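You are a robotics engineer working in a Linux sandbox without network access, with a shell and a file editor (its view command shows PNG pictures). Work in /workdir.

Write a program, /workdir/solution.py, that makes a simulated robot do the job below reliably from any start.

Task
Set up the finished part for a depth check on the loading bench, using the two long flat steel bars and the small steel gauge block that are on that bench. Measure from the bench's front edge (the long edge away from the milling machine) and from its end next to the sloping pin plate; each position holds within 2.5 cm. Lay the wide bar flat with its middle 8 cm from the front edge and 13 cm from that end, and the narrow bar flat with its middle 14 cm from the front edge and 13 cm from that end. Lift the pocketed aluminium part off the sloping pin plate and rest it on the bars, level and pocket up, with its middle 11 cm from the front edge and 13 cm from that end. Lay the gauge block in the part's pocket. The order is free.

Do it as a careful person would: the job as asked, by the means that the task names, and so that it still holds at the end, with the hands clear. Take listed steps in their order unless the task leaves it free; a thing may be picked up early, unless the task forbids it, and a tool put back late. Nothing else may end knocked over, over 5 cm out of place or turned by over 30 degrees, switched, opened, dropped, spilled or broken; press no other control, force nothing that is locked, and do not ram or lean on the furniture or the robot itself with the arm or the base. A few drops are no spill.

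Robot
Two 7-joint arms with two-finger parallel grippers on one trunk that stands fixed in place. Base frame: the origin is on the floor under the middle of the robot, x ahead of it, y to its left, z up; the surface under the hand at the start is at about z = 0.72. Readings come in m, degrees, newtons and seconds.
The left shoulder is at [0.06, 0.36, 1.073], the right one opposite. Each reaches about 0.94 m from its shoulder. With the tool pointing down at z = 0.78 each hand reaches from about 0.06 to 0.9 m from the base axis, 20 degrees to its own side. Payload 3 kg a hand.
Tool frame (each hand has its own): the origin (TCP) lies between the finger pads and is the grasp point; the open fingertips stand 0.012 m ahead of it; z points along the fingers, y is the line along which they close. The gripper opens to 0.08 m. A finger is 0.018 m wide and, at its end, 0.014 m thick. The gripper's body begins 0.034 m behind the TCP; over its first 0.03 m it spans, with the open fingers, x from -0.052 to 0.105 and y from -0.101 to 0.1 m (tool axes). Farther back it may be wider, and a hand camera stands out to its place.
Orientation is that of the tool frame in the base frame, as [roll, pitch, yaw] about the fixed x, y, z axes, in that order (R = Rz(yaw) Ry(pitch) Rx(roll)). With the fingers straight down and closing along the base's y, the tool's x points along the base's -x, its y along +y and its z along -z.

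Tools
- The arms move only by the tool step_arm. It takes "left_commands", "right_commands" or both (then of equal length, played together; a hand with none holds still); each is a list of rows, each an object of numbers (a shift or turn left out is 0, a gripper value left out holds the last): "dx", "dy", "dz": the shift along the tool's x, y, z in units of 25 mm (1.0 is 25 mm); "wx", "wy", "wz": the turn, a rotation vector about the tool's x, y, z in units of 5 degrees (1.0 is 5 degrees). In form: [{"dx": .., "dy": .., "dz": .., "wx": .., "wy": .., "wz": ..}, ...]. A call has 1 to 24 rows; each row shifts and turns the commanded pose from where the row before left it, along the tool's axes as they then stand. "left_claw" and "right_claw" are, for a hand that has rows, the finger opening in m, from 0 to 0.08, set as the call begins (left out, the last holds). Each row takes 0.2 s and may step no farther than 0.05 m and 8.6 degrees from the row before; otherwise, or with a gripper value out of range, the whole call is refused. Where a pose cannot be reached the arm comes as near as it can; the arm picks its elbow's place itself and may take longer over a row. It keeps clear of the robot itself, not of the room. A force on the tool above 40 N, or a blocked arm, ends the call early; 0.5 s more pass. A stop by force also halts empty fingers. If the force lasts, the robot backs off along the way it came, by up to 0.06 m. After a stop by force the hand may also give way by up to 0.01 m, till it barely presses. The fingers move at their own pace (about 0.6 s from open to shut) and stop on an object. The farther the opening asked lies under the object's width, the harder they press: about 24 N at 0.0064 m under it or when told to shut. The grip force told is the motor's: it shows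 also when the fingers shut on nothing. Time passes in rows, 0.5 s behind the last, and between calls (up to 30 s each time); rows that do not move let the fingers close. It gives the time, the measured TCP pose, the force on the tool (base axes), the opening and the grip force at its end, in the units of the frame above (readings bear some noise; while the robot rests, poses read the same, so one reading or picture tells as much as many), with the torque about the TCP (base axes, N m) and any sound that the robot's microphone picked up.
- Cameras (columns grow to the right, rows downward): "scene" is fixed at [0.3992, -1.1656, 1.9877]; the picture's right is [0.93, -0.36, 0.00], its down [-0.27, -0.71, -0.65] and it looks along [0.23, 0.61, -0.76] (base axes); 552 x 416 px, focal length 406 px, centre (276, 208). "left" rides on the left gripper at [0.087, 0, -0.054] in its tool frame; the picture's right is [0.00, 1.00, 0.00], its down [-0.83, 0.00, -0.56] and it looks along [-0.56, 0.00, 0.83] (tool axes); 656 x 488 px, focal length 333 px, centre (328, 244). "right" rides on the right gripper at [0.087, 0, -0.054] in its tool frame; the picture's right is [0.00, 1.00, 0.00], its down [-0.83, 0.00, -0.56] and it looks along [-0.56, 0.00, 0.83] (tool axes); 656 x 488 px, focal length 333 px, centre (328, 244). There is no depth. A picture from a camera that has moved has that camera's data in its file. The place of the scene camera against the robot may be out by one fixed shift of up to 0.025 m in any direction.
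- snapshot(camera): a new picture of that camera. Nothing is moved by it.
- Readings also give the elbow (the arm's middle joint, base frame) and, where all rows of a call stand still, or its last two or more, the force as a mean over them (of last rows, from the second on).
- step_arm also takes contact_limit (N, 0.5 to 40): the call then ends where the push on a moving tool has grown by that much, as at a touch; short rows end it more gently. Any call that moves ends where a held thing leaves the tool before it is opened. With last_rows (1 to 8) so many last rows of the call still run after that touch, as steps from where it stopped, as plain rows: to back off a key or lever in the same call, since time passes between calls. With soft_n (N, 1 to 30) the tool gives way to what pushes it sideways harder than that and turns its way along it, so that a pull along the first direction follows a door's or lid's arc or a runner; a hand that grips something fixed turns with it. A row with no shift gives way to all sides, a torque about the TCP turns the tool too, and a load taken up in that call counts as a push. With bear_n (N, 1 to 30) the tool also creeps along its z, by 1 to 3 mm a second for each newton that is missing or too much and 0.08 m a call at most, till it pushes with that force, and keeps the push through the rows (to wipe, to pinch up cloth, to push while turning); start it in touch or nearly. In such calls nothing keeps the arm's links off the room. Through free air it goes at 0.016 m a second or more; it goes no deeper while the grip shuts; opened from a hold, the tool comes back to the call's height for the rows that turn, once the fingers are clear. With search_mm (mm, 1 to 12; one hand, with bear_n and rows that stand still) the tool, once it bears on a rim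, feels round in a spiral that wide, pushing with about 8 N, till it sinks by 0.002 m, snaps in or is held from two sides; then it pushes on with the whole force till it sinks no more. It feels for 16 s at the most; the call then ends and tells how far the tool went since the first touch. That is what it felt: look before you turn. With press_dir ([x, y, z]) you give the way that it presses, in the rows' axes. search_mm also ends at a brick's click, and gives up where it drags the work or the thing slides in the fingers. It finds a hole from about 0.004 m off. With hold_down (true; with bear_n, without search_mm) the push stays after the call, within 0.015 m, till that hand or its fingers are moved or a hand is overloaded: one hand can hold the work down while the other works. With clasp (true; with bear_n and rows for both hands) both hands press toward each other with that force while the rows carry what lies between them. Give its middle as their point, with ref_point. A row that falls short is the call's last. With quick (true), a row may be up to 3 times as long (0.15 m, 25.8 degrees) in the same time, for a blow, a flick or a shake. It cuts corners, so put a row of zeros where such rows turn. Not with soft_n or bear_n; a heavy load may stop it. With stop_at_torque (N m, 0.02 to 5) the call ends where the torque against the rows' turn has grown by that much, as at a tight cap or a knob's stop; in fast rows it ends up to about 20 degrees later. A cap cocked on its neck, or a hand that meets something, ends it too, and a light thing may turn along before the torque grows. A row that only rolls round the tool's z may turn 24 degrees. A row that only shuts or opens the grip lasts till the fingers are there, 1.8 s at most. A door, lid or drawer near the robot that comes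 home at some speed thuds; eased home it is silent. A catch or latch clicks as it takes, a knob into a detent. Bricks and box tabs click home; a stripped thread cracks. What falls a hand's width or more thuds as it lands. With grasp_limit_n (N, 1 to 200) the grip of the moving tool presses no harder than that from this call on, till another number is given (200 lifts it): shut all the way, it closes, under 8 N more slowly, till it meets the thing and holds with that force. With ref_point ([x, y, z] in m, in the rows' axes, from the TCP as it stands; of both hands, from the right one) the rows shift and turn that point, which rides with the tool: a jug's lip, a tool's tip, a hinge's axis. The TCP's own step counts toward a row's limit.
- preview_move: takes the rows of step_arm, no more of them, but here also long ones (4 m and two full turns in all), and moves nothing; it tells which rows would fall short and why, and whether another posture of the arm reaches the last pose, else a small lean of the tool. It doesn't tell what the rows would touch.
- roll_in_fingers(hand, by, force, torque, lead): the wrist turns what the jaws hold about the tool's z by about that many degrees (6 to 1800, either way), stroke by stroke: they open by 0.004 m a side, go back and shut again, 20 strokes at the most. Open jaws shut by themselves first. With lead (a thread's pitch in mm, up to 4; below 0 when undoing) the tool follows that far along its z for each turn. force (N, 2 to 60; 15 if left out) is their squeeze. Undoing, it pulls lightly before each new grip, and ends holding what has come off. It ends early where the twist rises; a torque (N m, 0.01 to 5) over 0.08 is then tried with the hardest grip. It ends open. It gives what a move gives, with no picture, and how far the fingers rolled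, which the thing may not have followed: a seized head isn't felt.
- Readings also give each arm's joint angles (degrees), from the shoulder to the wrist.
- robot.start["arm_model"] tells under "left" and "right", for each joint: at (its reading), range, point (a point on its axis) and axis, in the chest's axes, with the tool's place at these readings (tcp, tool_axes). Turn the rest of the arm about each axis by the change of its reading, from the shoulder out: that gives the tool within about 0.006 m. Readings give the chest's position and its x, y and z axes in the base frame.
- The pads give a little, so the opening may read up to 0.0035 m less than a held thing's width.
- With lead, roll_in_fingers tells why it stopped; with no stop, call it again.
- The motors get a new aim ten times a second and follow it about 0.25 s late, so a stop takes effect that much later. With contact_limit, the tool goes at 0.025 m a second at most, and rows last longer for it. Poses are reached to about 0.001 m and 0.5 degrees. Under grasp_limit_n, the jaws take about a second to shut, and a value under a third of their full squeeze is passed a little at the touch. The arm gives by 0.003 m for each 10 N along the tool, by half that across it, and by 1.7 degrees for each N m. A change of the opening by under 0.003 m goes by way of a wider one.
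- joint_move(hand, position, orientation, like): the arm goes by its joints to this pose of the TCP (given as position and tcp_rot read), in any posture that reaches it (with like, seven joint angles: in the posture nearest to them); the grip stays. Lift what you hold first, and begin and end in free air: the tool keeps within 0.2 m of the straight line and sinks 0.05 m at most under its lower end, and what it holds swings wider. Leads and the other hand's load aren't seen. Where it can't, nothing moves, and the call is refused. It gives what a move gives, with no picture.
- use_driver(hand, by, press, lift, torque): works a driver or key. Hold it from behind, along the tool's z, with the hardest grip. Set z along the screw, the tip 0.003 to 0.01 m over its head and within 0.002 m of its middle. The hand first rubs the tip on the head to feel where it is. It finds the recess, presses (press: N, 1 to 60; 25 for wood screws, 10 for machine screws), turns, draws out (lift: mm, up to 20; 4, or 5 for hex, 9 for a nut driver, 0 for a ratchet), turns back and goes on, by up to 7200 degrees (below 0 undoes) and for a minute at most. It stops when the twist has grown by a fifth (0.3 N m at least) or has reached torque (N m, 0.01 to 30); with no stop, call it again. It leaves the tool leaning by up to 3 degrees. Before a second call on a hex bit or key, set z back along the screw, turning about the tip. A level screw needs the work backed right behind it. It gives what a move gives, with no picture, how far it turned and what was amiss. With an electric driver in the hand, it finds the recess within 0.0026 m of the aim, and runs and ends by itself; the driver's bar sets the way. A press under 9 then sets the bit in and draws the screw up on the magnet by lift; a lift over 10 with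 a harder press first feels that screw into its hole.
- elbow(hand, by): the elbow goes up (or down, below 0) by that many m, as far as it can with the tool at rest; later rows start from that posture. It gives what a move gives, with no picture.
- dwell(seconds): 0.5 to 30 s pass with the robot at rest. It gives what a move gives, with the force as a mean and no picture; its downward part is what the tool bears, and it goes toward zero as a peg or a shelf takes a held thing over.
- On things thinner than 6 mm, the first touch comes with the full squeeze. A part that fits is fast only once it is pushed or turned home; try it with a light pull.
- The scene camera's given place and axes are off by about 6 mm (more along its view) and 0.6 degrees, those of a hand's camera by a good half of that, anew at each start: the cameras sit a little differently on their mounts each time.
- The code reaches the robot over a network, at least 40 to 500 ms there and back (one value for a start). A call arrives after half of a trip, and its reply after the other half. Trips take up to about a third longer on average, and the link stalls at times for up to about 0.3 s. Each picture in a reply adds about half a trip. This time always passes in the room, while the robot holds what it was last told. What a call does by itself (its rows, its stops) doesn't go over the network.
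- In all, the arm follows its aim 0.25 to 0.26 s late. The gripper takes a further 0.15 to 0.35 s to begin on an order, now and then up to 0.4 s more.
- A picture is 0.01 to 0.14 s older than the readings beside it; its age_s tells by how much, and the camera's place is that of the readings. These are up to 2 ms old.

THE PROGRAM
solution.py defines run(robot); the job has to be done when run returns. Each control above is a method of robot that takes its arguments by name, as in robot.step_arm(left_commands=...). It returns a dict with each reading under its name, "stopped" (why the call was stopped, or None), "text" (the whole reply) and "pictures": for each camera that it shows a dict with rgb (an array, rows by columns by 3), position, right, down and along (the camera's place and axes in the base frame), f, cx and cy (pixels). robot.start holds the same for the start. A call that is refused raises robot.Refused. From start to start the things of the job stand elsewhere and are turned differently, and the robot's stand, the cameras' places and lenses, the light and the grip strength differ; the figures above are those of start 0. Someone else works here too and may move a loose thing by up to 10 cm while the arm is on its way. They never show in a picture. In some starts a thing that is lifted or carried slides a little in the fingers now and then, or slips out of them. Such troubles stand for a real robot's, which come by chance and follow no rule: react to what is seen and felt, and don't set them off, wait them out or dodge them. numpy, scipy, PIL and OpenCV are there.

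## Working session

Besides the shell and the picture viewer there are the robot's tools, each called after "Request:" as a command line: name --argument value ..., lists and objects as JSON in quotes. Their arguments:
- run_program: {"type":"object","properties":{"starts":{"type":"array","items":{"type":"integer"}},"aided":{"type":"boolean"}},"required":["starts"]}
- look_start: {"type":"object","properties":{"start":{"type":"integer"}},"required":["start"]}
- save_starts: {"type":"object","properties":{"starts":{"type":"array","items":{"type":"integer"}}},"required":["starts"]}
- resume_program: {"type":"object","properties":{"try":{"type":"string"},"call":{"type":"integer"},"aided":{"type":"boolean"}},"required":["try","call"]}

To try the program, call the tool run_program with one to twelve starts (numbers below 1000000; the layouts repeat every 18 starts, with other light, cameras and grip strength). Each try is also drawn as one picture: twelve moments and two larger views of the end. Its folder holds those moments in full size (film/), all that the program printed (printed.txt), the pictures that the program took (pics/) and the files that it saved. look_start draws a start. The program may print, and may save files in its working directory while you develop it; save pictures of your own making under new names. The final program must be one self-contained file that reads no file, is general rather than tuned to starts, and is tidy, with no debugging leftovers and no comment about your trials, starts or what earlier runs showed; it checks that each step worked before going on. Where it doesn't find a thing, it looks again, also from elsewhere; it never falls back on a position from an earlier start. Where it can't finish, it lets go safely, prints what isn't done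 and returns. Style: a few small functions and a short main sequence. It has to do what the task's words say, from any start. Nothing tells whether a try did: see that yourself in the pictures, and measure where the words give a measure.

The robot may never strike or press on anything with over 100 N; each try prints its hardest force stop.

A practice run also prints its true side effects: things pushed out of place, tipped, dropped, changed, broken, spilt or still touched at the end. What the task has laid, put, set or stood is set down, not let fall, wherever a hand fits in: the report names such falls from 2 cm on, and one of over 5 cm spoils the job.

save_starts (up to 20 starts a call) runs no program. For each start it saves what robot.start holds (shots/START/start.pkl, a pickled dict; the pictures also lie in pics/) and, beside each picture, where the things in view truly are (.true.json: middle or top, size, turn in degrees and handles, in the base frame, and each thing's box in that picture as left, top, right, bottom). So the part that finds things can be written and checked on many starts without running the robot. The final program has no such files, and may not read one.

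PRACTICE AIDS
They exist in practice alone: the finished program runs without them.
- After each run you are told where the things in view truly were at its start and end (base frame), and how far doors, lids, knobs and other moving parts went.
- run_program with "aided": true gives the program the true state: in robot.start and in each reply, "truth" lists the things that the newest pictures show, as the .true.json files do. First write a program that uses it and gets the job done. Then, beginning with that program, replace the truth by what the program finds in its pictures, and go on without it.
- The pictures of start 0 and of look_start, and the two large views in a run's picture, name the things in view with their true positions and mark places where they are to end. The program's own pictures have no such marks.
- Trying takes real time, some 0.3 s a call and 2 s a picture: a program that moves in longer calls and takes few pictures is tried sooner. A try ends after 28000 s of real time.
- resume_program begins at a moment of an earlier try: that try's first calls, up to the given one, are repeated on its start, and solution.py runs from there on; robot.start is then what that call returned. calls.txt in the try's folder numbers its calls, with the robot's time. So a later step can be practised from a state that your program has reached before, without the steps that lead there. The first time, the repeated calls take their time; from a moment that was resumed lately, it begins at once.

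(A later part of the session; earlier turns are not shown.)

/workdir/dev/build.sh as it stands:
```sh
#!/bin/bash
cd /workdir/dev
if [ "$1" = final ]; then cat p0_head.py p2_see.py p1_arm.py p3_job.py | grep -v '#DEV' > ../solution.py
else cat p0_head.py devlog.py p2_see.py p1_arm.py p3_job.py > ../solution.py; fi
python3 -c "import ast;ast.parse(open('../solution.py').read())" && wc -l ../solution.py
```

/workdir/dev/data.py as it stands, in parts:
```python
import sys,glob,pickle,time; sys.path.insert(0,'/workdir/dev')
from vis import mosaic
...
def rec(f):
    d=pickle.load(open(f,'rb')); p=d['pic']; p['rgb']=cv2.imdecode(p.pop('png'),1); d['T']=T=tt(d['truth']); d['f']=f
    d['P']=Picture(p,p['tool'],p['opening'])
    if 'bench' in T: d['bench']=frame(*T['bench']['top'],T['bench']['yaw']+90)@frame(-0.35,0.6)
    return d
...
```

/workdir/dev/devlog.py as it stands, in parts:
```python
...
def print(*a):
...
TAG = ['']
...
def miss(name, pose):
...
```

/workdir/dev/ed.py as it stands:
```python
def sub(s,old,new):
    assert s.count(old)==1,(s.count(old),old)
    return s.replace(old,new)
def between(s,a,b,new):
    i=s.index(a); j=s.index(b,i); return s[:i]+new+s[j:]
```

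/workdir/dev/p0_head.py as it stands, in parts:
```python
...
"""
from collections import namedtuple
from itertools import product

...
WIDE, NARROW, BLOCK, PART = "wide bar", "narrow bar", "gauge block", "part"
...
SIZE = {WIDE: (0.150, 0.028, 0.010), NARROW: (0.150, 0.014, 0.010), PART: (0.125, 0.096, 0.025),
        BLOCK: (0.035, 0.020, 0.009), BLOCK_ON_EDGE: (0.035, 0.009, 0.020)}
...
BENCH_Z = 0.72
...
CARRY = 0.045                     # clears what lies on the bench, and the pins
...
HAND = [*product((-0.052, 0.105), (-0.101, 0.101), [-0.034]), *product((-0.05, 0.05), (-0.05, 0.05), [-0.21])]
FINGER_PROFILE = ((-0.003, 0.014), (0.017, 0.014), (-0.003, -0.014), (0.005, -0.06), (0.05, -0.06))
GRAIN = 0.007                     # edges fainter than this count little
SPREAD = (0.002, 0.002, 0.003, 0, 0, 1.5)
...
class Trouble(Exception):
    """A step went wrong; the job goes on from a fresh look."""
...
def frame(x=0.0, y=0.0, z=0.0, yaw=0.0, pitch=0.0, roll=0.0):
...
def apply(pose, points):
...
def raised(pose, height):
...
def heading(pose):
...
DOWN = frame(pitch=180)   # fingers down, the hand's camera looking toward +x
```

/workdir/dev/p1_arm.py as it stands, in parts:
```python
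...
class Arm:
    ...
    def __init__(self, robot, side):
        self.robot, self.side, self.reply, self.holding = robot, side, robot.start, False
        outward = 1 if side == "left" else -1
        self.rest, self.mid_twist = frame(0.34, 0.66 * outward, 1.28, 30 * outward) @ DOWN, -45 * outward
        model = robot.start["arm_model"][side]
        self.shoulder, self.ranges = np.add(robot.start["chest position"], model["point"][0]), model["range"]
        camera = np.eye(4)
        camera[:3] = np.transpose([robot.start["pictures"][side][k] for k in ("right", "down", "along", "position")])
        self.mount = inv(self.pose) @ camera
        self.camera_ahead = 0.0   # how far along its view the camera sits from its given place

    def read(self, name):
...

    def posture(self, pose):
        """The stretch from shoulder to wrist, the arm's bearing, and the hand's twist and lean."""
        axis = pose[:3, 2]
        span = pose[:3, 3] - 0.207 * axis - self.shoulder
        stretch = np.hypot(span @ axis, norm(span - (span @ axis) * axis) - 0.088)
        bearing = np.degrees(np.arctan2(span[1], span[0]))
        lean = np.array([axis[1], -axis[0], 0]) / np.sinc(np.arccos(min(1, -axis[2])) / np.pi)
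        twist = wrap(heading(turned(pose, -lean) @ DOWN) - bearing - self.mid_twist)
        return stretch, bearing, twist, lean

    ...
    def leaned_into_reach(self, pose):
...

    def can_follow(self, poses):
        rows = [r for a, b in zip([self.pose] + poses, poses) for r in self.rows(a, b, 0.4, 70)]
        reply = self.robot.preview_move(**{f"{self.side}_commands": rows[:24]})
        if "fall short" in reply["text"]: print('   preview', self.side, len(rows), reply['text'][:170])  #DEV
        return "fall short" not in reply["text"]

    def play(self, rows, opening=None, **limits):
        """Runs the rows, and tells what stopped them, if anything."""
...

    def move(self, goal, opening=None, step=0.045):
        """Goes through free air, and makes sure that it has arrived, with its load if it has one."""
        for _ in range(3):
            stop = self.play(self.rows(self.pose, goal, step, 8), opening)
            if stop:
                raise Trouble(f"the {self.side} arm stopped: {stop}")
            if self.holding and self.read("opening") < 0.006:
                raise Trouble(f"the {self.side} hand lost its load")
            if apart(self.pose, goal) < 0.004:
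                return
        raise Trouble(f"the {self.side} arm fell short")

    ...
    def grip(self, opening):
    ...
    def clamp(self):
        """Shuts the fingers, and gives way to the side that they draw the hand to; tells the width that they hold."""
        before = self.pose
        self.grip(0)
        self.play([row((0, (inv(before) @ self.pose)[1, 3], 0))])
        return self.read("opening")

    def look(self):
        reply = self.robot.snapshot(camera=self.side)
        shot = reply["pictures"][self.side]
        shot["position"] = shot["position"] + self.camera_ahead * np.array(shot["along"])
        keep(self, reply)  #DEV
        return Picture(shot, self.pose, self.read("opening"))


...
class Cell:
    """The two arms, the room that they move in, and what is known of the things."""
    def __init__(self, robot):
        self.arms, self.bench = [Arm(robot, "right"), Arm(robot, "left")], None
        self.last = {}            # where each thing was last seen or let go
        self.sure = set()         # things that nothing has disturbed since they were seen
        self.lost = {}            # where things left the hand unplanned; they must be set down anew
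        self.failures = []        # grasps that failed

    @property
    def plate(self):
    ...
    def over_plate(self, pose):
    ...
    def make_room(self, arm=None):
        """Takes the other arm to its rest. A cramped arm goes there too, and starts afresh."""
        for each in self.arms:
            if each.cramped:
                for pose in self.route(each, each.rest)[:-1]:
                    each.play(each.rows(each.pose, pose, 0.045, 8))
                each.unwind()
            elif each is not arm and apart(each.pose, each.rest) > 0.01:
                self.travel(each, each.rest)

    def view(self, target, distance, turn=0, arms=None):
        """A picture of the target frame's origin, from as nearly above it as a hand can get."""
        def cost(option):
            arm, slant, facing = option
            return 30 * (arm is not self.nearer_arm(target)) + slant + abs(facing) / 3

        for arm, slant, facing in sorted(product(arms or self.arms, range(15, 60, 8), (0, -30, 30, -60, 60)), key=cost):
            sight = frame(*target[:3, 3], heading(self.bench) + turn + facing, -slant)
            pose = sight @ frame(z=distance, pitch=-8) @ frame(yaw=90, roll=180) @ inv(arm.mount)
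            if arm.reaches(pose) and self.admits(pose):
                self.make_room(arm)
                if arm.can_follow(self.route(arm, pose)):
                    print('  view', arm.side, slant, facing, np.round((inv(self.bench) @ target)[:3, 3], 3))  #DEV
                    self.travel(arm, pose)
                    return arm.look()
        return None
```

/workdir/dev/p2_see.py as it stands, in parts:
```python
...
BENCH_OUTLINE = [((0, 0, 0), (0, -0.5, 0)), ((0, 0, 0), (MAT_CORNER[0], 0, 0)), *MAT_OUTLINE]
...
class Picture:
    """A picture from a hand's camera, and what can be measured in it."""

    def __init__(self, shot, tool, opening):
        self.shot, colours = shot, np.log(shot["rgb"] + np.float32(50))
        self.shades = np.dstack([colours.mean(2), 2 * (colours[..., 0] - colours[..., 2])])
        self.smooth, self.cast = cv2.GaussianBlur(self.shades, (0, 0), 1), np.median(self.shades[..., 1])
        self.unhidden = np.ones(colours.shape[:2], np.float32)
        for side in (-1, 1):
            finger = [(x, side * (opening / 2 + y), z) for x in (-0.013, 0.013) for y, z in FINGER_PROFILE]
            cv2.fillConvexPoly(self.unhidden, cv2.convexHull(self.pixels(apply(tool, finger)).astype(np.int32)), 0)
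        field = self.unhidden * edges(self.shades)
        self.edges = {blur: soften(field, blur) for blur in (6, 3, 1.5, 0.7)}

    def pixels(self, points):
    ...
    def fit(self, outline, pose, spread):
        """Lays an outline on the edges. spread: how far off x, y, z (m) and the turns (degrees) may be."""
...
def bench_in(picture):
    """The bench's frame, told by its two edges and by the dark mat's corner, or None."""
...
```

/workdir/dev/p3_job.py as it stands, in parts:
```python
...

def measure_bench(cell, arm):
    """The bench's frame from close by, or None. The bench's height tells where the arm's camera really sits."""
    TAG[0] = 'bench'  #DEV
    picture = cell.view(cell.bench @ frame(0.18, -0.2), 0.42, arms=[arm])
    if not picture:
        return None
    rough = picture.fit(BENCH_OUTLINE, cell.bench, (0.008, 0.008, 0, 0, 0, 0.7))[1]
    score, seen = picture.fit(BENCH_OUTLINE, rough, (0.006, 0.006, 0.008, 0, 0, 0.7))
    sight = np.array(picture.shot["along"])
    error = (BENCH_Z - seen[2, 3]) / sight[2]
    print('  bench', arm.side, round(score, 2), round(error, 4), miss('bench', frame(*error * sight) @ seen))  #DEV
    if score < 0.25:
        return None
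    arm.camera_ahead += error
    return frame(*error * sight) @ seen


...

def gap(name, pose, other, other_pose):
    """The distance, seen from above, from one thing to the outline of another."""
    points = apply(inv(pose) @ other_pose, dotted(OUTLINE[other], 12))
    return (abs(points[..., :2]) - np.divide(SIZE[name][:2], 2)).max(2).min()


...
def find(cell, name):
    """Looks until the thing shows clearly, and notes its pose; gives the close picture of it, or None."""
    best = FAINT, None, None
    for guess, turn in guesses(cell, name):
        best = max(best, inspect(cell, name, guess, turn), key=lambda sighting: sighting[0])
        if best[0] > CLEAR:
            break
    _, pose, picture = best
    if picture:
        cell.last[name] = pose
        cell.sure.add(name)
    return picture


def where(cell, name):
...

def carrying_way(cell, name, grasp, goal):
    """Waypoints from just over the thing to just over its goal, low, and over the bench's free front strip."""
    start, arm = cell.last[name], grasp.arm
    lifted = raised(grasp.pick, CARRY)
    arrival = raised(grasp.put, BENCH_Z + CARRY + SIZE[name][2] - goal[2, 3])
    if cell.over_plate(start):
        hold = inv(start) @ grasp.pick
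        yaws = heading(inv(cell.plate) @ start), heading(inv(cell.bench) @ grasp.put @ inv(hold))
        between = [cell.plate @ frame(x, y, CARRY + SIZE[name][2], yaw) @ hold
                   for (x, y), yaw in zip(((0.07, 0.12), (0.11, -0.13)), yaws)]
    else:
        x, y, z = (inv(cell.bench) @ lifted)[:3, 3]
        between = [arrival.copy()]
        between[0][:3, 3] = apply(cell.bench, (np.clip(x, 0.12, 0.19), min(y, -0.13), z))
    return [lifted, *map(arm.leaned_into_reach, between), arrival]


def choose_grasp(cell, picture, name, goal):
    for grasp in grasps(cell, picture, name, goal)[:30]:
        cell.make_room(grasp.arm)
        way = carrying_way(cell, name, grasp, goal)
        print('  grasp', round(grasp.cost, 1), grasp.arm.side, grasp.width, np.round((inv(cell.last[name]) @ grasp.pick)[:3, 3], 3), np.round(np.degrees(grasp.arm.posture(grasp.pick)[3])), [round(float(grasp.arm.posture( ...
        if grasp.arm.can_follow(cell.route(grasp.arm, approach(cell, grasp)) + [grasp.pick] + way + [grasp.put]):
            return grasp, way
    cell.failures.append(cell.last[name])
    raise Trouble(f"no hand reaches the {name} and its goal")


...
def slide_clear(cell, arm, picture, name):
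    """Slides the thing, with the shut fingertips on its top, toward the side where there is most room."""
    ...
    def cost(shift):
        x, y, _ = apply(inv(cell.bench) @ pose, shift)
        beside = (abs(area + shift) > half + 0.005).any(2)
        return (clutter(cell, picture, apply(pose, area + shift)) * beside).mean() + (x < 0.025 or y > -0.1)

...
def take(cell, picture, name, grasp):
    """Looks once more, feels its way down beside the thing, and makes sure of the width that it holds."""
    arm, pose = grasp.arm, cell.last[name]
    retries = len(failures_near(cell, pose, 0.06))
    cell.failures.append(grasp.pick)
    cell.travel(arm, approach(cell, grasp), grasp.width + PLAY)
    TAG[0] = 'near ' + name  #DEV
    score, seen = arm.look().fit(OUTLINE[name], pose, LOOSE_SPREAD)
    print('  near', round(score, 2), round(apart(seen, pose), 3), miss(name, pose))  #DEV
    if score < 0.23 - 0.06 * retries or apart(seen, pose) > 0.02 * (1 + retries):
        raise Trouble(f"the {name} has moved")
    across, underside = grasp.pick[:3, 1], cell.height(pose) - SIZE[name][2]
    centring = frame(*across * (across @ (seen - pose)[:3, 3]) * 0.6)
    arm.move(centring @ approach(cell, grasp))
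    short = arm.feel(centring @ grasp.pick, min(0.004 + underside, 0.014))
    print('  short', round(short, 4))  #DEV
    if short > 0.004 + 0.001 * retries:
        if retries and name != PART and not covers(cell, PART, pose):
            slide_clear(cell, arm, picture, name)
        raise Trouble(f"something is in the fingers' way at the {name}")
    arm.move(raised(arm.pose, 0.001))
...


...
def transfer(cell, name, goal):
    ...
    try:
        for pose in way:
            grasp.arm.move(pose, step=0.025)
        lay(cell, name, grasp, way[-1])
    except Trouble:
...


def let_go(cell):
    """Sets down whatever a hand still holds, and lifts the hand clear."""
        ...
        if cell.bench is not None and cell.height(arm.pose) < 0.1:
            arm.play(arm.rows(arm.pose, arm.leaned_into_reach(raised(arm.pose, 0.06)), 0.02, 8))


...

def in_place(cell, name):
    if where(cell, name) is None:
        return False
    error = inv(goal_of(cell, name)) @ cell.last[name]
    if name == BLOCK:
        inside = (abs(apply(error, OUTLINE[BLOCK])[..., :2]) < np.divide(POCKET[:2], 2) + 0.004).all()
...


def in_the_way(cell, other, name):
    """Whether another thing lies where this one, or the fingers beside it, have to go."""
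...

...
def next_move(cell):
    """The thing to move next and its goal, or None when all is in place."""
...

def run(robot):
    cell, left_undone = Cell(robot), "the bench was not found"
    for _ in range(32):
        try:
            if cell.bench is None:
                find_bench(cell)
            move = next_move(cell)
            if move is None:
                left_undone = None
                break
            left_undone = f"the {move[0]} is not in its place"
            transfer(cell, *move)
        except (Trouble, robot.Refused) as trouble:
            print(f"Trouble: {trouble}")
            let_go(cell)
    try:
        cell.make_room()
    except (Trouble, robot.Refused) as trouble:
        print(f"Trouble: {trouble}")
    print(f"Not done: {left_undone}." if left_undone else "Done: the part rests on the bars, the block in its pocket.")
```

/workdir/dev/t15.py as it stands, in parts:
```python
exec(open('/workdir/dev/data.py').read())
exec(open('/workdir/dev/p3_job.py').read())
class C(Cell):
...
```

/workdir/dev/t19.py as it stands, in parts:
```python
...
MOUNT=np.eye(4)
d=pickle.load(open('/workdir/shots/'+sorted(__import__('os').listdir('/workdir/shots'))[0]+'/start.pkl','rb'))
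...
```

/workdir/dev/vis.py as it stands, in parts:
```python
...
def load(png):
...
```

View /workdir/v/a.png

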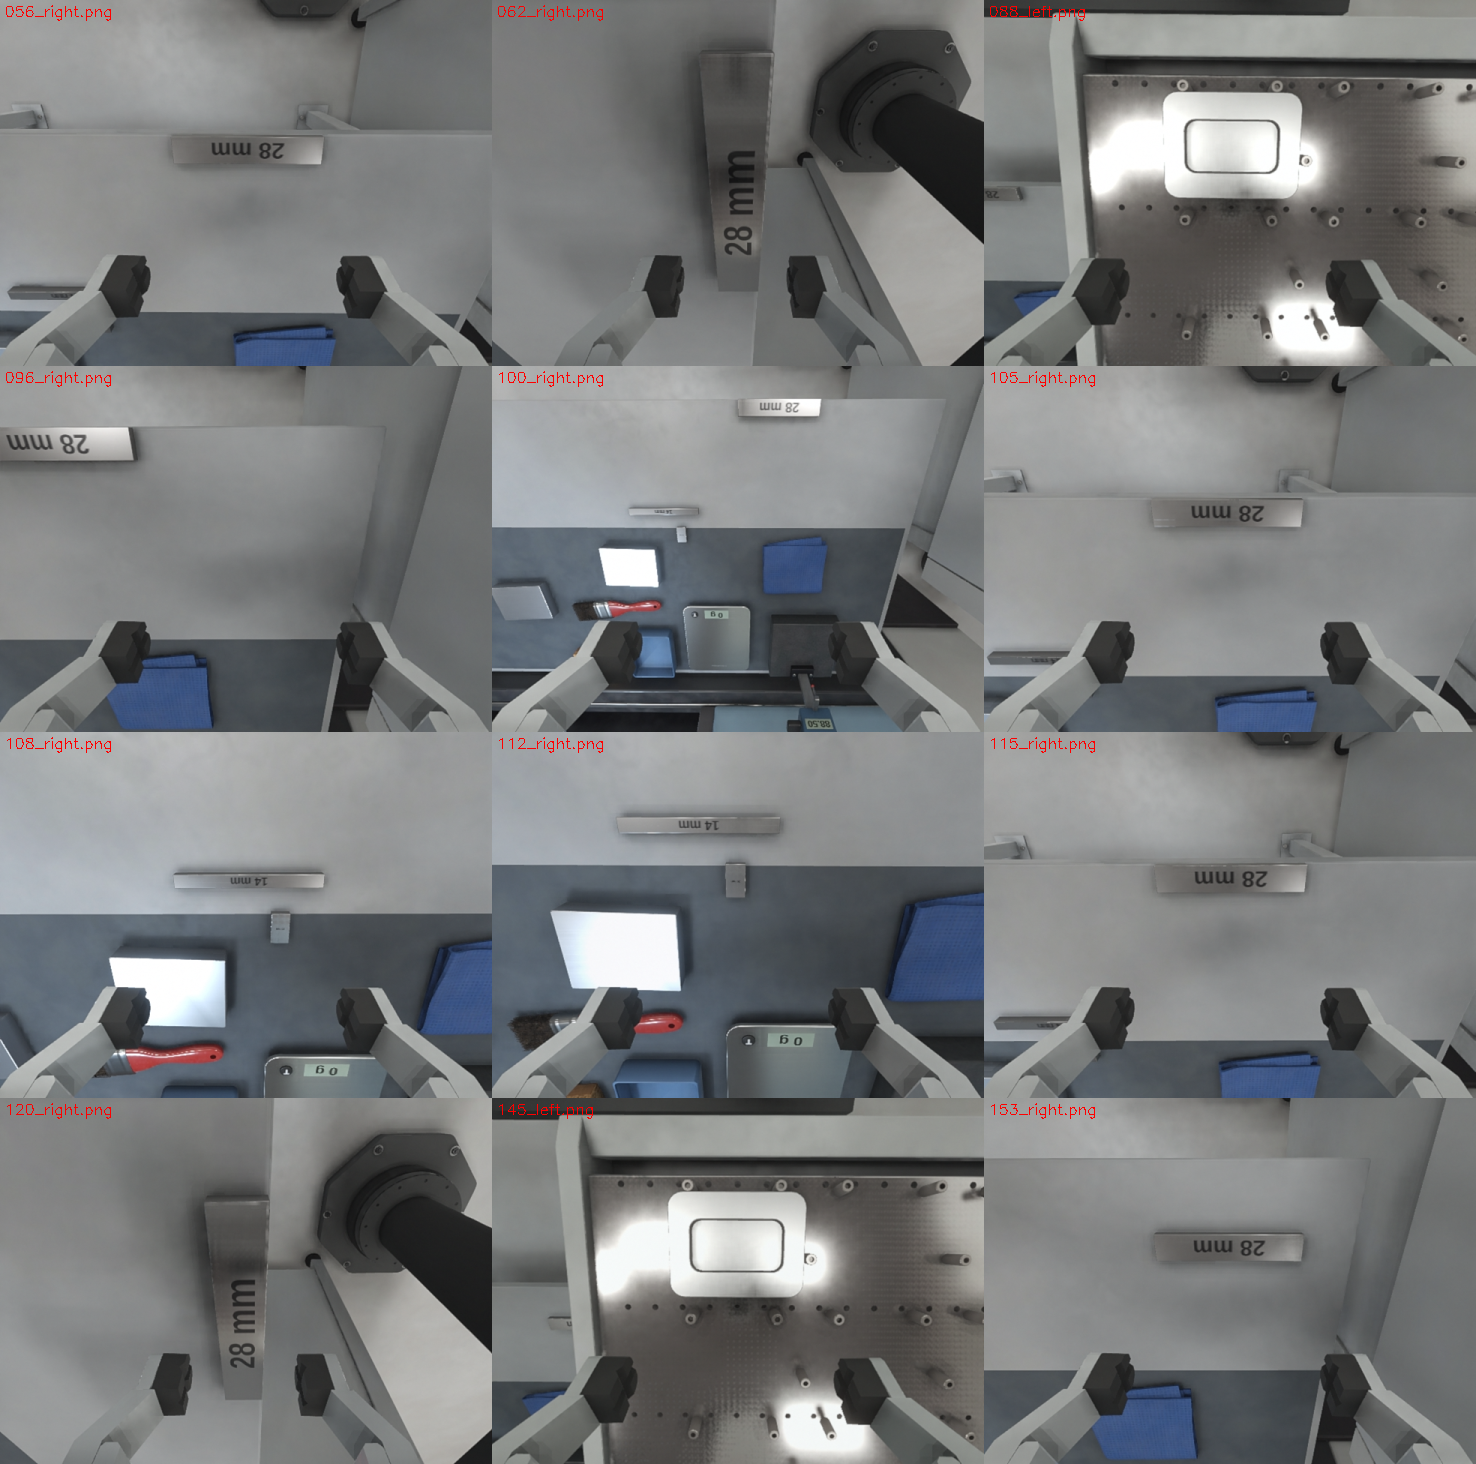

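```bash
cd /workdir/dev; mkdir -p v1; cp p0_head.py p1_arm.py p2_see.py p3_job.py v1/; cat > /tmp/e.py <<'EOF'
import sys; sys.path.insert(0,'/workdir/dev')
from ed import *
p='/workdir/dev/p0_head.py'; s=open(p).read()
s=sub(s,'from collections import namedtuple\nfrom itertools import product','from collections import Counter, namedtuple\nfrom itertools import pairwise, product')
s=sub(s,'''FINGER_PROFILE = ((-0.003, 0.014), (0.017, 0.014), (-0.003, -0.014), (0.005, -0.06), (0.05, -0.06))
''','''FINGER_HULL = [(x, y, z) for x in (-0.013, 0.013)
               for y, z in ((-0.003, 0.014), (0.017, 0.014), (-0.003, -0.014), (0.005, -0.06), (0.05, -0.06))]
FINGER_EDGES = (((0.009, 0.0096, 0.0078), (0.009, 0.0096, -0.0054)),
                ((0.008, 0.0081, -0.0066), (-0.007, 0.0081, -0.0066)),
                ((0.009, 0.0086, -0.0072), (0.009, 0.014, -0.0155)))
''')
open(p,'w').write(s)

p='/workdir/dev/p2_see.py'; s=open(p).read()
s=sub(s,'def __init__(self, shot, tool, opening):','def __init__(self, shot, hidden=()):')
s=sub(s,'''        for side in (-1, 1):
            finger = [(x, side * (opening / 2 + y), z) for x in (-0.013, 0.013) for y, z in FINGER_PROFILE]
            cv2.fillConvexPoly(self.unhidden, cv2.convexHull(self.pixels(apply(tool, finger)).astype(np.int32)), 0)
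''','''        for body in hidden:
            cv2.fillConvexPoly(self.unhidden, cv2.convexHull(self.pixels(body).astype(np.int32)), 0)
''')
open(p,'w').write(s)

p='/workdir/dev/p1_arm.py'; s=open(p).read()
s=sub(s,'''        camera = np.eye(4)
        camera[:3] = np.transpose([robot.start["pictures"][side][k] for k in ("right", "down", "along", "position")])
        self.mount = inv(self.pose) @ camera
        self.camera_ahead = 0.0   # how far along its view the camera sits from its given place
''','''        shot, camera = robot.start["pictures"][side], np.eye(4)
        camera[:3] = np.transpose([shot[key] for key in ("right", "down", "along", "position")])
        self.mount, self.camera_shift = inv(self.pose) @ camera, self.calibrate(Picture(shot))
''')
s=sub(s,'''    def posture(self, pose):''','''    def on_fingers(self, points):
        """Points given from a pad's face, in the tool's frame, for each of the two fingers."""
        return np.array([np.add(points, (0, self.read("opening") / 2, 0)) * (1, side, 1) for side in (-1, 1)])

    def calibrate(self, picture):
        """How far the camera sits from its given place, in the tool's axes, told by where it sees the fingers."""
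        outline = np.vstack(self.on_fingers(FINGER_EDGES))
        fits = [picture.fit(outline, self.pose @ frame(*start), (0.004, 0.004, 0.004, 0.3, 0.3, 0.3))
                for start in product((-0.003, 0.003), repeat=3)]
        score, seen = max(fits, key=lambda fit: fit[0])
        print('  camera', self.side, round(score, 2), np.round(-(inv(self.pose) @ seen)[:3, 3], 4))  #DEV
        return -(inv(self.pose) @ seen)[:3, 3] if score > 0.35 else np.zeros(3)

    def posture(self, pose):''')
s=sub(s,'''    def can_follow(self, poses):
        rows = [r for a, b in zip([self.pose] + poses, poses) for r in self.rows(a, b, 0.4, 70)]
        reply''','''    def path(self, poses, step, turn=8):
        return [each for leg in pairwise([self.pose, *poses]) for each in self.rows(*leg, step, turn)]

    def can_follow(self, poses):
        rows = self.path(poses, 0.4, 70)
        reply''')
s=sub(s,'''    def move(self, goal, opening=None, step=0.045):
        """Goes through free air, and makes sure that it has arrived, with its load if it has one."""
        for _ in range(3):
            stop = self.play(self.rows(self.pose, goal, step, 8), opening)
''','''    def move(self, goal, opening=None, step=0.045, via=()):
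        """Goes through free air, and makes sure that it has arrived, with its load if it has one."""
        for poses in ([*via, goal], [goal], [goal]):
            stop = self.play(self.path(poses, step), opening)
''')
s=sub(s,'''        before = self.pose
        self.grip(0)
''','''        before = self.pose
        if self.play([{}] * 6, 0):
            raise Trouble(f"the {self.side} fingers caught on something fixed")
''')
s=sub(s,'''        shot["position"] = shot["position"] + self.camera_ahead * np.array(shot["along"])
''','''        shot["position"] = shot["position"] + self.pose[:3, :3] @ self.camera_shift
''')
s=sub(s,'return Picture(shot, self.pose, self.read("opening"))','return Picture(shot, apply(self.pose, self.on_fingers(FINGER_HULL)))')
s=sub(s,'''        self.failures = []        # grasps that failed
''','''        self.failures = []        # grasps that failed
        self.missed = Counter()   # how many searches in a row have not found each thing
''')
s=sub(s,'each.play(each.rows(each.pose, pose, 0.045, 8))','each.play(each.path([pose], 0.045))')
s=sub(s,'def view(self, target, distance, turn=0, arms=None):','def view(self, target, distance, turn=0):')
s=sub(s,'product(arms or self.arms, range','product(self.arms, range')
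open(p,'w').write(s)

p='/workdir/dev/p3_job.py'; s=open(p).read()
s=between(s,'def measure_bench','def gap(','''def measure_bench(cell):
    """The bench's frame from close by, or None."""
    TAG[0] = 'bench'  #DEV
    picture = cell.view(cell.bench @ frame(0.18, -0.2), 0.42)
    if not picture:
        return None
    score, seen = picture.fit(BENCH_OUTLINE, cell.bench, (0.008, 0.008, 0, 0, 0, 0.7))
    print('  bench', round(score, 2), miss('bench', seen))  #DEV
    return seen if score > 0.2 else None


def find_bench(cell):
    """Finds the bench from afar, then measures it."""
    arm = cell.arms[0]
    cell.make_room(arm)
    for pose in [arm.pose] + [frame(0.5, y, 1.25, yaw) @ DOWN for y, yaw in ((-0.1, 0), (-0.3, -30), (0.05, 30))]:
        arm.move(pose)
        cell.bench = bench_in(arm.look())
        if cell.bench is not None:
            cell.bench = measure_bench(cell)
        if cell.bench is not None:
            return
    raise Trouble("the bench was not found")


''')
s=sub(s,'''        cell.sure.add(name)
    return picture
''','''        cell.sure.add(name)
    cell.missed[name] = 0 if picture else cell.missed[name] + 1
    return picture
''')
s=between(s,'def carrying_way','def choose_grasp','''def carrying_way(cell, name, grasp, goal):
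    """Waypoints from just over the thing to just over its goal, low, and over the bench's free front strip."""
    start, arm = cell.last[name], grasp.arm
    lifted = raised(grasp.pick, CARRY)
    arrival = raised(grasp.put, BENCH_Z + CARRY + SIZE[name][2] - goal[2, 3])
    if cell.over_plate(start):
        hold = inv(start) @ grasp.pick
        yaw = heading(inv(cell.bench) @ grasp.put @ inv(hold))
        between = [cell.plate @ frame(x, y, CARRY + SIZE[name][2], yaw) @ hold for x, y in ((0.07, 0.12), (0.11, -0.13))]
    else:
        x, y, z = (inv(cell.bench) @ lifted)[:3, 3]
        lifted[:3, 3] = apply(cell.bench, (max(x, 0.07), y, z))
        between = [arrival.copy()]
        between[0][:3, 3] = apply(cell.bench, (np.clip(x, 0.12, 0.19), min(y, -0.13), z))
    return [lifted, *map(arm.leaned_into_reach, between), arrival]


''')
s=sub(s,'(x < 0.025 or y > -0.1)','(x < 0.045 or y > -0.1)')
s=sub(s,'''    across, underside = grasp.pick''','''    if name != PART and (inv(cell.bench) @ pose)[0, 3] < 0.03 and retries < 3:
        slide_clear(cell, arm, picture, name)
        raise Trouble(f"the {name} lay too near the edge to be lifted")
    across, underside = grasp.pick''')
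s=sub(s,'''        for pose in way:
            grasp.arm.move(pose, step=0.025)
        lay''','''        for pose in way[:-2]:
            grasp.arm.move(pose, step=0.025)
        grasp.arm.move(way[-1], step=0.045 if cell.over_plate(grasp.pick) else 0.025, via=way[-2:-1])
        lay''')
s=sub(s,'arm.play(arm.rows(arm.pose, arm.leaned_into_reach(raised(arm.pose, 0.06)), 0.02, 8))','arm.play(arm.path([arm.leaned_into_reach(raised(arm.pose, 0.06))], 0.02))')
s=sub(s,'''def in_place(cell, name):
    if where(cell, name) is None:
        return False
    error =''','''def at_goal(cell, name):
    """Whether the thing was at its goal when last seen."""
    if name not in cell.last or PART not in cell.last:
        return False
    error =''')
s=sub(s,'''def in_the_way(cell''','''def in_place(cell, name):
    return where(cell, name) is not None and at_goal(cell, name)


def in_the_way(cell''')
s=s[:s.index('def run(robot)')]+'''def run(robot):
    cell = Cell(robot)
    for _ in range(32):
        try:
            if cell.bench is None:
                find_bench(cell)
            move = next_move(cell)
            if move is None or cell.missed[move[0]] > 4:
                break
            transfer(cell, *move)
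        except (Trouble, robot.Refused) as trouble:
            print(f"Trouble: {trouble}")
            let_go(cell)
    try:
        cell.make_room()
    except (Trouble, robot.Refused) as trouble:
        print(f"Trouble: {trouble}")
    undone = [name for name in (WIDE, NARROW, PART, BLOCK) if not at_goal(cell, name)]
    print(f"Not done; not in place: {', '.join(undone)}." if undone else "Done: the set-up is in place.")
'''
open(p,'w').write(s)
EOF
python3 /tmp/e.py; sed -i "s/d\['P'\]=Picture(p,p\['tool'\],p\['opening'\])/d['P']=Picture(p,apply(p['tool'],[np.add(FINGER_HULL,(0,p['opening']\/2,0))*(1,s,1) for s in (-1,1)]))/" data.py; ./build.sh; grep -n "def at_goal" -A16 p3_job.py; python3 --version
```

```text
912 ../solution.py
353:def at_goal(cell, name):
354-    """Whether the thing was at its goal when last seen."""
355-    if name not in cell.last or PART not in cell.last:
356-        return False
357-    error = inv(goal_of(cell, name)) @ cell.last[name]
358-    if name == BLOCK:
359-        inside = (abs(apply(error, OUTLINE[BLOCK])[..., :2]) < np.divide(POCKET[:2], 2) + 0.004).all()
360-        return inside and (name not in cell.lost or len(failures_near(cell, cell.last[name], 0.03)) > 2)
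361-    return (name not in cell.lost and abs(error[:3, 3]).max() < 0.011
362-            and abs(wrap(heading(error), 180)) < 8 and error[2, 2] > np.cos(np.radians(4)))
363-
364-
365-def in_place(cell, name):
366-    return where(cell, name) is not None and at_goal(cell, name)
367-
368-
369-def in_the_way(cell, other, name):
Python 3.13.15
```

```bash
cd /workdir/dev; cat > /tmp/e.py <<'EOF'
import sys; sys.path.insert(0,'/workdir/dev')
from ed import *
p='/workdir/dev/p3_job.py'; s=open(p).read()
s=sub(s,'''    """Whether the thing was at its goal when last seen."""
    if name not in cell.last or PART not in cell.last:''','''    """Whether the thing was at its goal when it was last looked for."""
    if name not in cell.last or cell.missed[name] or (name == BLOCK and PART not in cell.last):''')
s=sub(s,'''        between = [cell.plate @ frame(x, y, CARRY + SIZE[name][2], yaw) @ hold for x, y in ((0.07, 0.12), (0.11, -0.13))]
''','''        between = [cell.plate @ frame(*spot, CARRY + SIZE[name][2], yaw) @ hold
                   for spot in ((0.07, 0.12), (0.11, -0.13))]
''')
open(p,'w').write(s)
EOF
python3 /tmp/e.py; ./build.sh; cat > t24.py <<'EOF'
from t20 import *
D,out=pickle.load(open('/tmp/fing.pkl','rb')); E,R,keys=pickle.load(open('/tmp/fing2.pkl','rb'))
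import builtins
class A(Arm):
    def __init__(s,tool): s.t=tool; s.side=''
    pose=property(lambda s:s.t)
    def read(s,n): return 0.08
S=[]
def print(*a): S.append(a[2])
import data; data.print=print
a=np.arctan2(0.5635,0.8261)
NOM=np.array([[0,-np.cos(a),-np.sin(a),0.087],[1,0,0,0],[0,-np.sin(a),np.cos(a),-0.054],[0,0,0,1]])
t=time.time(); C=np.array([A(tool@MOUNT@inv(NOM)).calibrate(Picture(p)) for key,p,tool,pose in D])
builtins.print((time.time()-t)/len(D),np.sort(S)[:8],(abs(C+R[:,1:]*0.9386).max(0)*1e3).round(1),((C+R[:,1:]*0.9386).std(0)*1e3).round(2),(C.mean(0)*1e3).round(2))
EOF
OMP_NUM_THREADS=1 python3 t24.py; cat > t25.py <<'EOF'
from data import *
R=[]
for r in sorted(glob.glob('/workdir/runs/01[89]*')):
    d0=rec(r+'/k001.pkl'); d=rec(r+'/k002.pkl')
    if d['tag']!='bench' or 'bench' not in d: continue
    class A(Arm):
        def __init__(s,tool): s.t=tool; s.side=''
        pose=property(lambda s:s.t)
        def read(s,n): return d0['pic']['opening']
    import data; data.print=lambda *a:0
    c=A(d0['pic']['tool']).calibrate(Picture(d0['pic']))
    for x in (d0,d): x['pic']['position']=x['pic']['position']+x['pic']['tool'][:3,:3]@c
    b=bench_in(d0['P']); s,seen=d['P'].fit(BENCH_OUTLINE,b,(0.008,0.008,0,0,0,0.7))
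    e=inv(d['bench']@frame(0.11,-0.13))@seen@frame(0.11,-0.13); R.append([s,*e[:2,3]*1000,heading(e)])
np.set_printoptions(suppress=True); R=np.array(R); print(len(R),np.sort(R[:,0]).round(2),R.mean(0).round(1),R.std(0).round(1),abs(R).max(0).round(1))
EOF
OMP_NUM_THREADS=1 python3 t25.py
```

```text
913 ../solution.py
0.4569244823236575 [0.48 0.49 0.49 0.5  0.5  0.5  0.5  0.5 ] [0.2 0.3 0.5] [0.07 0.07 0.11] [ 0.04 -0.29  0.03]
24 [0.43 0.46 0.46 0.46 0.47 0.48 0.48 0.49 0.5  0.5  0.5  0.5  0.5  0.5
 0.51 0.51 0.51 0.51 0.51 0.51 0.52 0.52 0.54 0.54] [ 0.5 -0.2 -1.7 -0.1] [0.  1.3 1.7 0.2] [0.5 3.2 4.6 0.4]
```

Request:
run_program --starts '[4003,115,114,6005,1000,111,2001,104,105,117]' --aided true

```text
start 4003: the program ran to its end; ended at 332 s after 195 calls; force stops 1, the hardest at 40 N; side effects: none; picture: runs/023_start4003/film.png
truly, at the start (base frame, m): steel parallel middle [0.475, -0.179, 0.725], turned -90.0 degrees; loading bench top top [0.81, -0.47, 0.72], turned -90.0 degrees; steel parallel middle [0.671, -0.415, 0.725], turned -90.0 degrees; milled part middle [0.316, 0.323, 0.946], turned -90.0 degrees; gauge block middle [0.724, -0.381, 0.724], turned -90.0 degrees
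truly, at the end (base frame, m): steel parallel middle [0.538, -0.002, 0.725], turned -90.0 degrees; loading bench top top [0.81, -0.47, 0.72], turned -90.0 degrees; steel parallel middle [0.598, -0.002, 0.725], turned -91.0 degrees; milled part middle [0.569, 0.0, 0.742], turned -90.0 degrees; gauge block middle [0.57, 0.0, 0.749], turned -91.0 degrees
truly, parts that move: digital scale tare button slides from 0 (shut) to 2 (open) mm: -0 at the start, -0 to -0 on the way, -0 at the end
the right arm stopped: stopped in row 8 (right hand): the force on the ... s now the measured one
the right arm stopped: stopped in row 24 (right hand): the held thing  ... s now the measured one

start 115: the program ran to its end; ended at 601 s after 297 calls; force stops 0; side effects: none; picture: runs/023_start115/film.png
truly, at the start (base frame, m): steel parallel middle [0.475, -0.179, 0.725], turned -90.0 degrees; loading bench top top [0.81, -0.47, 0.72], turned -90.0 degrees; steel parallel middle [0.671, -0.415, 0.725], turned -90.0 degrees; milled part middle [0.316, 0.323, 0.946], turned -90.0 degrees; gauge block middle [0.724, -0.381, 0.724], turned -90.0 degrees
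truly, at the end (base frame, m): steel parallel middle [0.54, -0.003, 0.725], turned -90.0 degrees; loading bench top top [0.81, -0.47, 0.72], turned -90.0 degrees; steel parallel middle [0.601, 0.0, 0.725], turned -90.0 degrees; milled part middle [0.571, 0.0, 0.742], turned -91.0 degrees; gauge block middle [0.569, 0.001, 0.749], turned -90.0 degrees
truly, parts that move: digital scale tare button slides from 0 (shut) to 2 (open) mm: -0 at the start, -0 to -0 on the way, -0 at the end
the wide bar has moved ... 
the right hand lost its load ... 
the right arm stopped: stopped in row 18 (right hand): the held thing  ... s now the measured one
the right hand lost its load ... 
the right hand lost its load ...

start 114: the program ran to its end; ended at 390 s after 227 calls; force stops 0; side effects: none; picture: runs/023_start114/film.png
truly, at the start (base frame, m): steel parallel middle [0.685, -0.46, 0.725], turned -90.0 degrees; loading bench top top [0.81, -0.47, 0.72], turned -90.0 degrees; steel parallel middle [0.564, -0.206, 0.725], turned -90.0 degrees; milled part middle [0.316, 0.323, 0.946], turned -90.0 degrees; gauge block middle [0.596, -0.36, 0.724], turned -139.0 degrees
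truly, at the end (base frame, m): steel parallel middle [0.54, -0.001, 0.725], turned -90.0 degrees; loading bench top top [0.81, -0.47, 0.72], turned -90.0 degrees; steel parallel middle [0.6, -0.001, 0.725], turned -90.0 degrees; milled part middle [0.568, -0.003, 0.742], turned -90.0 degrees; gauge block middle [0.569, -0.002, 0.749], turned -89.0 degrees
truly, parts that move: digital scale tare button slides from 0 (shut) to 2 (open) mm: -0 at the start, -0 to -0 on the way, -0 at the end; first stand drawer slides from 0 (shut) to 340 (open) mm: 0 at the start, 0 to 0 on the way, 0 at the end; second stand drawer slides from 0 (shut) to 340 (open) mm: 0 at the start, 0 to 0 on the way, 0 at the end
the right hand lost its load ... 
the right hand lost its load ...

start 6005: the program ran to its end; ended at 275 s after 144 calls; force stops 0; side effects: none; picture: runs/023_start6005/film.png
truly, at the start (base frame, m): steel parallel middle [0.645, -0.212, 0.725], turned -90.0 degrees; loading bench top top [0.86, -0.47, 0.72], turned -90.0 degrees; steel parallel middle [0.691, -0.29, 0.725], turned -90.0 degrees; milled part middle [0.366, 0.323, 0.946], turned -90.0 degrees; gauge block middle [0.912, -0.291, 0.724], turned -151.0 degrees
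truly, at the end (base frame, m): steel parallel middle [0.592, -0.001, 0.725], turned -90.0 degrees; loading bench top top [0.86, -0.47, 0.72], turned -90.0 degrees; steel parallel middle [0.652, -0.002, 0.725], turned -90.0 degrees; milled part middle [0.622, -0.004, 0.742], turned -90.0 degrees; gauge block middle [0.625, -0.005, 0.749], turned -180.0 degrees
truly, parts that move: digital scale tare button slides from 0 (shut) to 2 (open) mm: -0 at the start, -0 to -0 on the way, -0 at the end; gauge slider slides from 0 (shut) to 90 (open) mm: 1.5 at the start, 1.5 to 1.5 on the way, 1.5 at the end; first stand drawer slides from 0 (shut) to 340 (open) mm: 0 at the start, 0 to 0 on the way, 0 at the end; second stand drawer slides from 0 (shut) to 340 (open) mm: 0 at the start, 0 to 0 on the way, 0 at the end

start 1000: the program ran to its end; ended at 321 s after 190 calls; force stops 0; side effects: none; picture: runs/023_start1000/film.png
truly, at the start (base frame, m): steel parallel middle [0.473, -0.293, 0.725], turned -90.0 degrees; loading bench top top [0.81, -0.47, 0.72], turned -90.0 degrees; steel parallel middle [0.658, 0.01, 0.725], turned -90.0 degrees; milled part middle [0.316, 0.323, 0.946], turned -90.0 degrees; gauge block middle [0.828, -0.234, 0.724], turned -77.0 degrees
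truly, at the end (base frame, m): steel parallel middle [0.539, -0.003, 0.725], turned -90.0 degrees; loading bench top top [0.81, -0.47, 0.72], turned -90.0 degrees; steel parallel middle [0.601, -0.002, 0.725], turned -90.0 degrees; milled part middle [0.57, -0.002, 0.742], turned -90.0 degrees; gauge block middle [0.569, -0.001, 0.749], turned -89.0 degrees
truly, parts that move: digital scale tare button slides from 0 (shut) to 2 (open) mm: -0 at the start, -0 to -0 on the way, -0 at the end; gauge slider slides from 0 (shut) to 90 (open) mm: 1.5 at the start, 1.5 to 1.5 on the way, 1.5 at the end
the wide bar has moved ... 
the right arm stopped: stopped in row 22 (right hand): the held thing  ... s now the measured one

start 111: the program ran to its end; ended at 297 s after 156 calls; force stops 0; side effects: none; picture: runs/023_start111/film.png
truly, at the start (base frame, m): steel parallel middle [0.595, -0.61, 0.725], turned -135.0 degrees; loading bench top top [0.523, -0.693, 0.72], turned -135.0 degrees; steel parallel middle [0.4, -0.569, 0.725], turned -135.0 degrees; milled part middle [0.735, 0.218, 0.946], turned -135.0 degrees; gauge block middle [0.771, -0.631, 0.724], turned 48.0 degrees
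truly, at the end (base frame, m): steel parallel middle [0.663, -0.171, 0.725], turned -135.0 degrees; loading bench top top [0.523, -0.693, 0.72], turned -135.0 degrees; steel parallel middle [0.705, -0.213, 0.725], turned -135.0 degrees; milled part middle [0.686, -0.194, 0.742], turned -135.0 degrees; gauge block middle [0.685, -0.194, 0.749], turned 135.0 degrees
truly, parts that move: digital scale tare button slides from 0 (shut) to 2 (open) mm: -0 at the start, -0 to -0 on the way, -0 at the end; gauge slider slides from 0 (shut) to 90 (open) mm: 1.5 at the start, 1.5 to 1.5 on the way, 1.5 at the end
the wide bar has moved ...

start 2001: the program ran to its end; ended at 281 s after 146 calls; force stops 0; side effects: none; picture: runs/023_start2001/film.png
truly, at the start (base frame, m): steel parallel middle [0.596, -0.609, 0.725], turned -135.0 degrees; loading bench top top [0.523, -0.693, 0.72], turned -135.0 degrees; steel parallel middle [0.4, -0.569, 0.725], turned -135.0 degrees; milled part middle [0.735, 0.218, 0.946], turned -135.0 degrees; gauge block middle [0.772, -0.631, 0.724], turned 48.0 degrees
truly, at the end (base frame, m): steel parallel middle [0.664, -0.17, 0.725], turned -135.0 degrees; loading bench top top [0.523, -0.693, 0.72], turned -135.0 degrees; steel parallel middle [0.707, -0.213, 0.725], turned -135.0 degrees; milled part middle [0.689, -0.19, 0.742], turned 45.0 degrees; gauge block middle [0.688, -0.189, 0.749], turned 135.0 degrees
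truly, parts that move: digital scale tare button slides from 0 (shut) to 2 (open) mm: -0 at the start, -0 to -0 on the way, -0 at the end; gauge slider slides from 0 (shut) to 90 (open) mm: 1.5 at the start, 1.5 to 1.5 on the way, 1.5 at the end

start 104: the program ran to its end; ended at 943 s after 664 calls; force stops 0; side effects: none; picture: runs/023_start104/film.png
truly, at the start (base frame, m): steel parallel middle [0.858, -0.285, 0.725], turned -90.0 degrees; loading bench top top [0.96, -0.42, 0.72], turned -90.0 degrees; steel parallel middle [0.726, -0.247, 0.725], turned -90.0 degrees; milled part middle [0.466, 0.373, 0.946], turned -90.0 degrees; gauge block middle [0.726, -0.097, 0.724], turned 164.0 degrees
truly, at the end (base frame, m): steel parallel middle [0.908, -0.259, 0.725], turned -97.0 degrees; loading bench top top [0.96, -0.42, 0.72], turned -90.0 degrees; steel parallel middle [0.726, -0.247, 0.725], turned -90.0 degrees; milled part middle [0.466, 0.373, 0.946], turned -90.0 degrees; gauge block middle [0.726, -0.097, 0.724], turned 164.0 degrees
truly, parts that move: digital scale tare button slides from 0 (shut) to 2 (open) mm: -0 at the start, -0 to -0 on the way, -0 at the end; gauge slider slides from 0 (shut) to 90 (open) mm: 1.5 at the start, 1.5 to 1.5 on the way, 1.5 at the end
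the wide bar has moved ... 
no hand reaches the wide bar and its goal ... 
no hand reaches the wide bar and its goal ... 
no hand reaches the wide bar and its goal ... 
no hand reaches the wide bar and its goal ... 
no hand reaches the wide bar and its goal ... 
no hand reaches the wide bar and its goal ... 
no hand reaches the wide bar and its goal ... 
no hand reaches the wide bar and its goal ... 
no hand reaches the wide bar and its goal ... 
no hand reaches the wide bar and its goal ... 
no hand reaches the wide bar and its goal ... 
no hand reaches the wide bar and its goal ... 
no hand reaches the wide bar and its goal ... 
no hand reaches the wide bar and its goal ... 
no hand reaches the wide bar and its goal ... 
no hand reaches the wide bar and its goal ... 
no hand reaches the wide bar and its goal ... 
no hand reaches the wide bar and its goal ... 
no hand reaches the wide bar and its goal ... 
no hand reaches the wide bar and its goal ... 
no hand reaches the wide bar and its goal ... 
no hand reaches the wide bar and its goal ... 
no hand reaches the wide bar and its goal ... 
no hand reaches the wide bar and its goal ... 
no hand reaches the wide bar and its goal ... 
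no hand reaches the wide bar and its goal ... 
no hand reaches the wide bar and its goal ... 
no hand reaches the wide bar and its goal ... 
no hand reaches the wide bar and its goal ... 
no hand reaches the wide bar and its goal ... 
no hand reaches the wide bar and its goal ... 
Not done; not in place: wide bar, narrow bar, part, gauge block. ...

start 105: the program ran to its end; ended at 442 s after 217 calls; force stops 0; side effects: none; picture: runs/023_start105/film.png
truly, at the start (base frame, m): steel parallel middle [0.576, -0.412, 0.725], turned -90.0 degrees; loading bench top top [0.86, -0.32, 0.72], turned -90.0 degrees; steel parallel middle [0.688, -0.368, 0.725], turned -90.0 degrees; milled part middle [0.366, 0.473, 0.946], turned -90.0 degrees; gauge block middle [0.858, -0.267, 0.724], turned 30.0 degrees
truly, at the end (base frame, m): loading bench top top [0.86, -0.32, 0.72], turned -90.0 degrees; milled part middle [0.622, 0.151, 0.742], turned -90.0 degrees; gauge block middle [0.622, 0.151, 0.749], turned 89.0 degrees
truly, parts that move: digital scale tare button slides from 0 (shut) to 2 (open) mm: -0 at the start, -0 to -0 on the way, -0 at the end; gauge slider slides from 0 (shut) to 90 (open) mm: 1.5 at the start, 1.5 to 1.5 on the way, 1.5 at the end
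the right arm stopped: stopped in row 13 (right hand): the held thing  ... s now the measured one
the right hand lost its load ...

start 117: the program ran to its end; ended at 286 s after 145 calls; force stops 0; side effects: none; picture: runs/023_start117/film.png
truly, at the start (base frame, m): steel parallel middle [0.5, -0.158, 0.725], turned -90.0 degrees; loading bench top top [0.81, -0.47, 0.72], turned -90.0 degrees; steel parallel middle [0.642, -0.181, 0.725], turned -90.0 degrees; milled part middle [0.316, 0.323, 0.946], turned -90.0 degrees; gauge block middle [0.593, -0.437, 0.724], turned 19.0 degrees
truly, at the end (base frame, m): steel parallel middle [0.541, 0.001, 0.725], turned -90.0 degrees; loading bench top top [0.81, -0.47, 0.72], turned -90.0 degrees; steel parallel middle [0.602, 0.002, 0.725], turned -90.0 degrees; milled part middle [0.573, 0.0, 0.742], turned -90.0 degrees; gauge block middle [0.575, 0.002, 0.749], turned 90.0 degrees
truly, parts that move: digital scale tare button slides from 0 (shut) to 2 (open) mm: -0 at the start, -0 to -0 on the way, -0 at the end; gauge slider slides from 0 (shut) to 90 (open) mm: 1.5 at the start, 1.5 to 1.5 on the way, 1.5 at the end
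```

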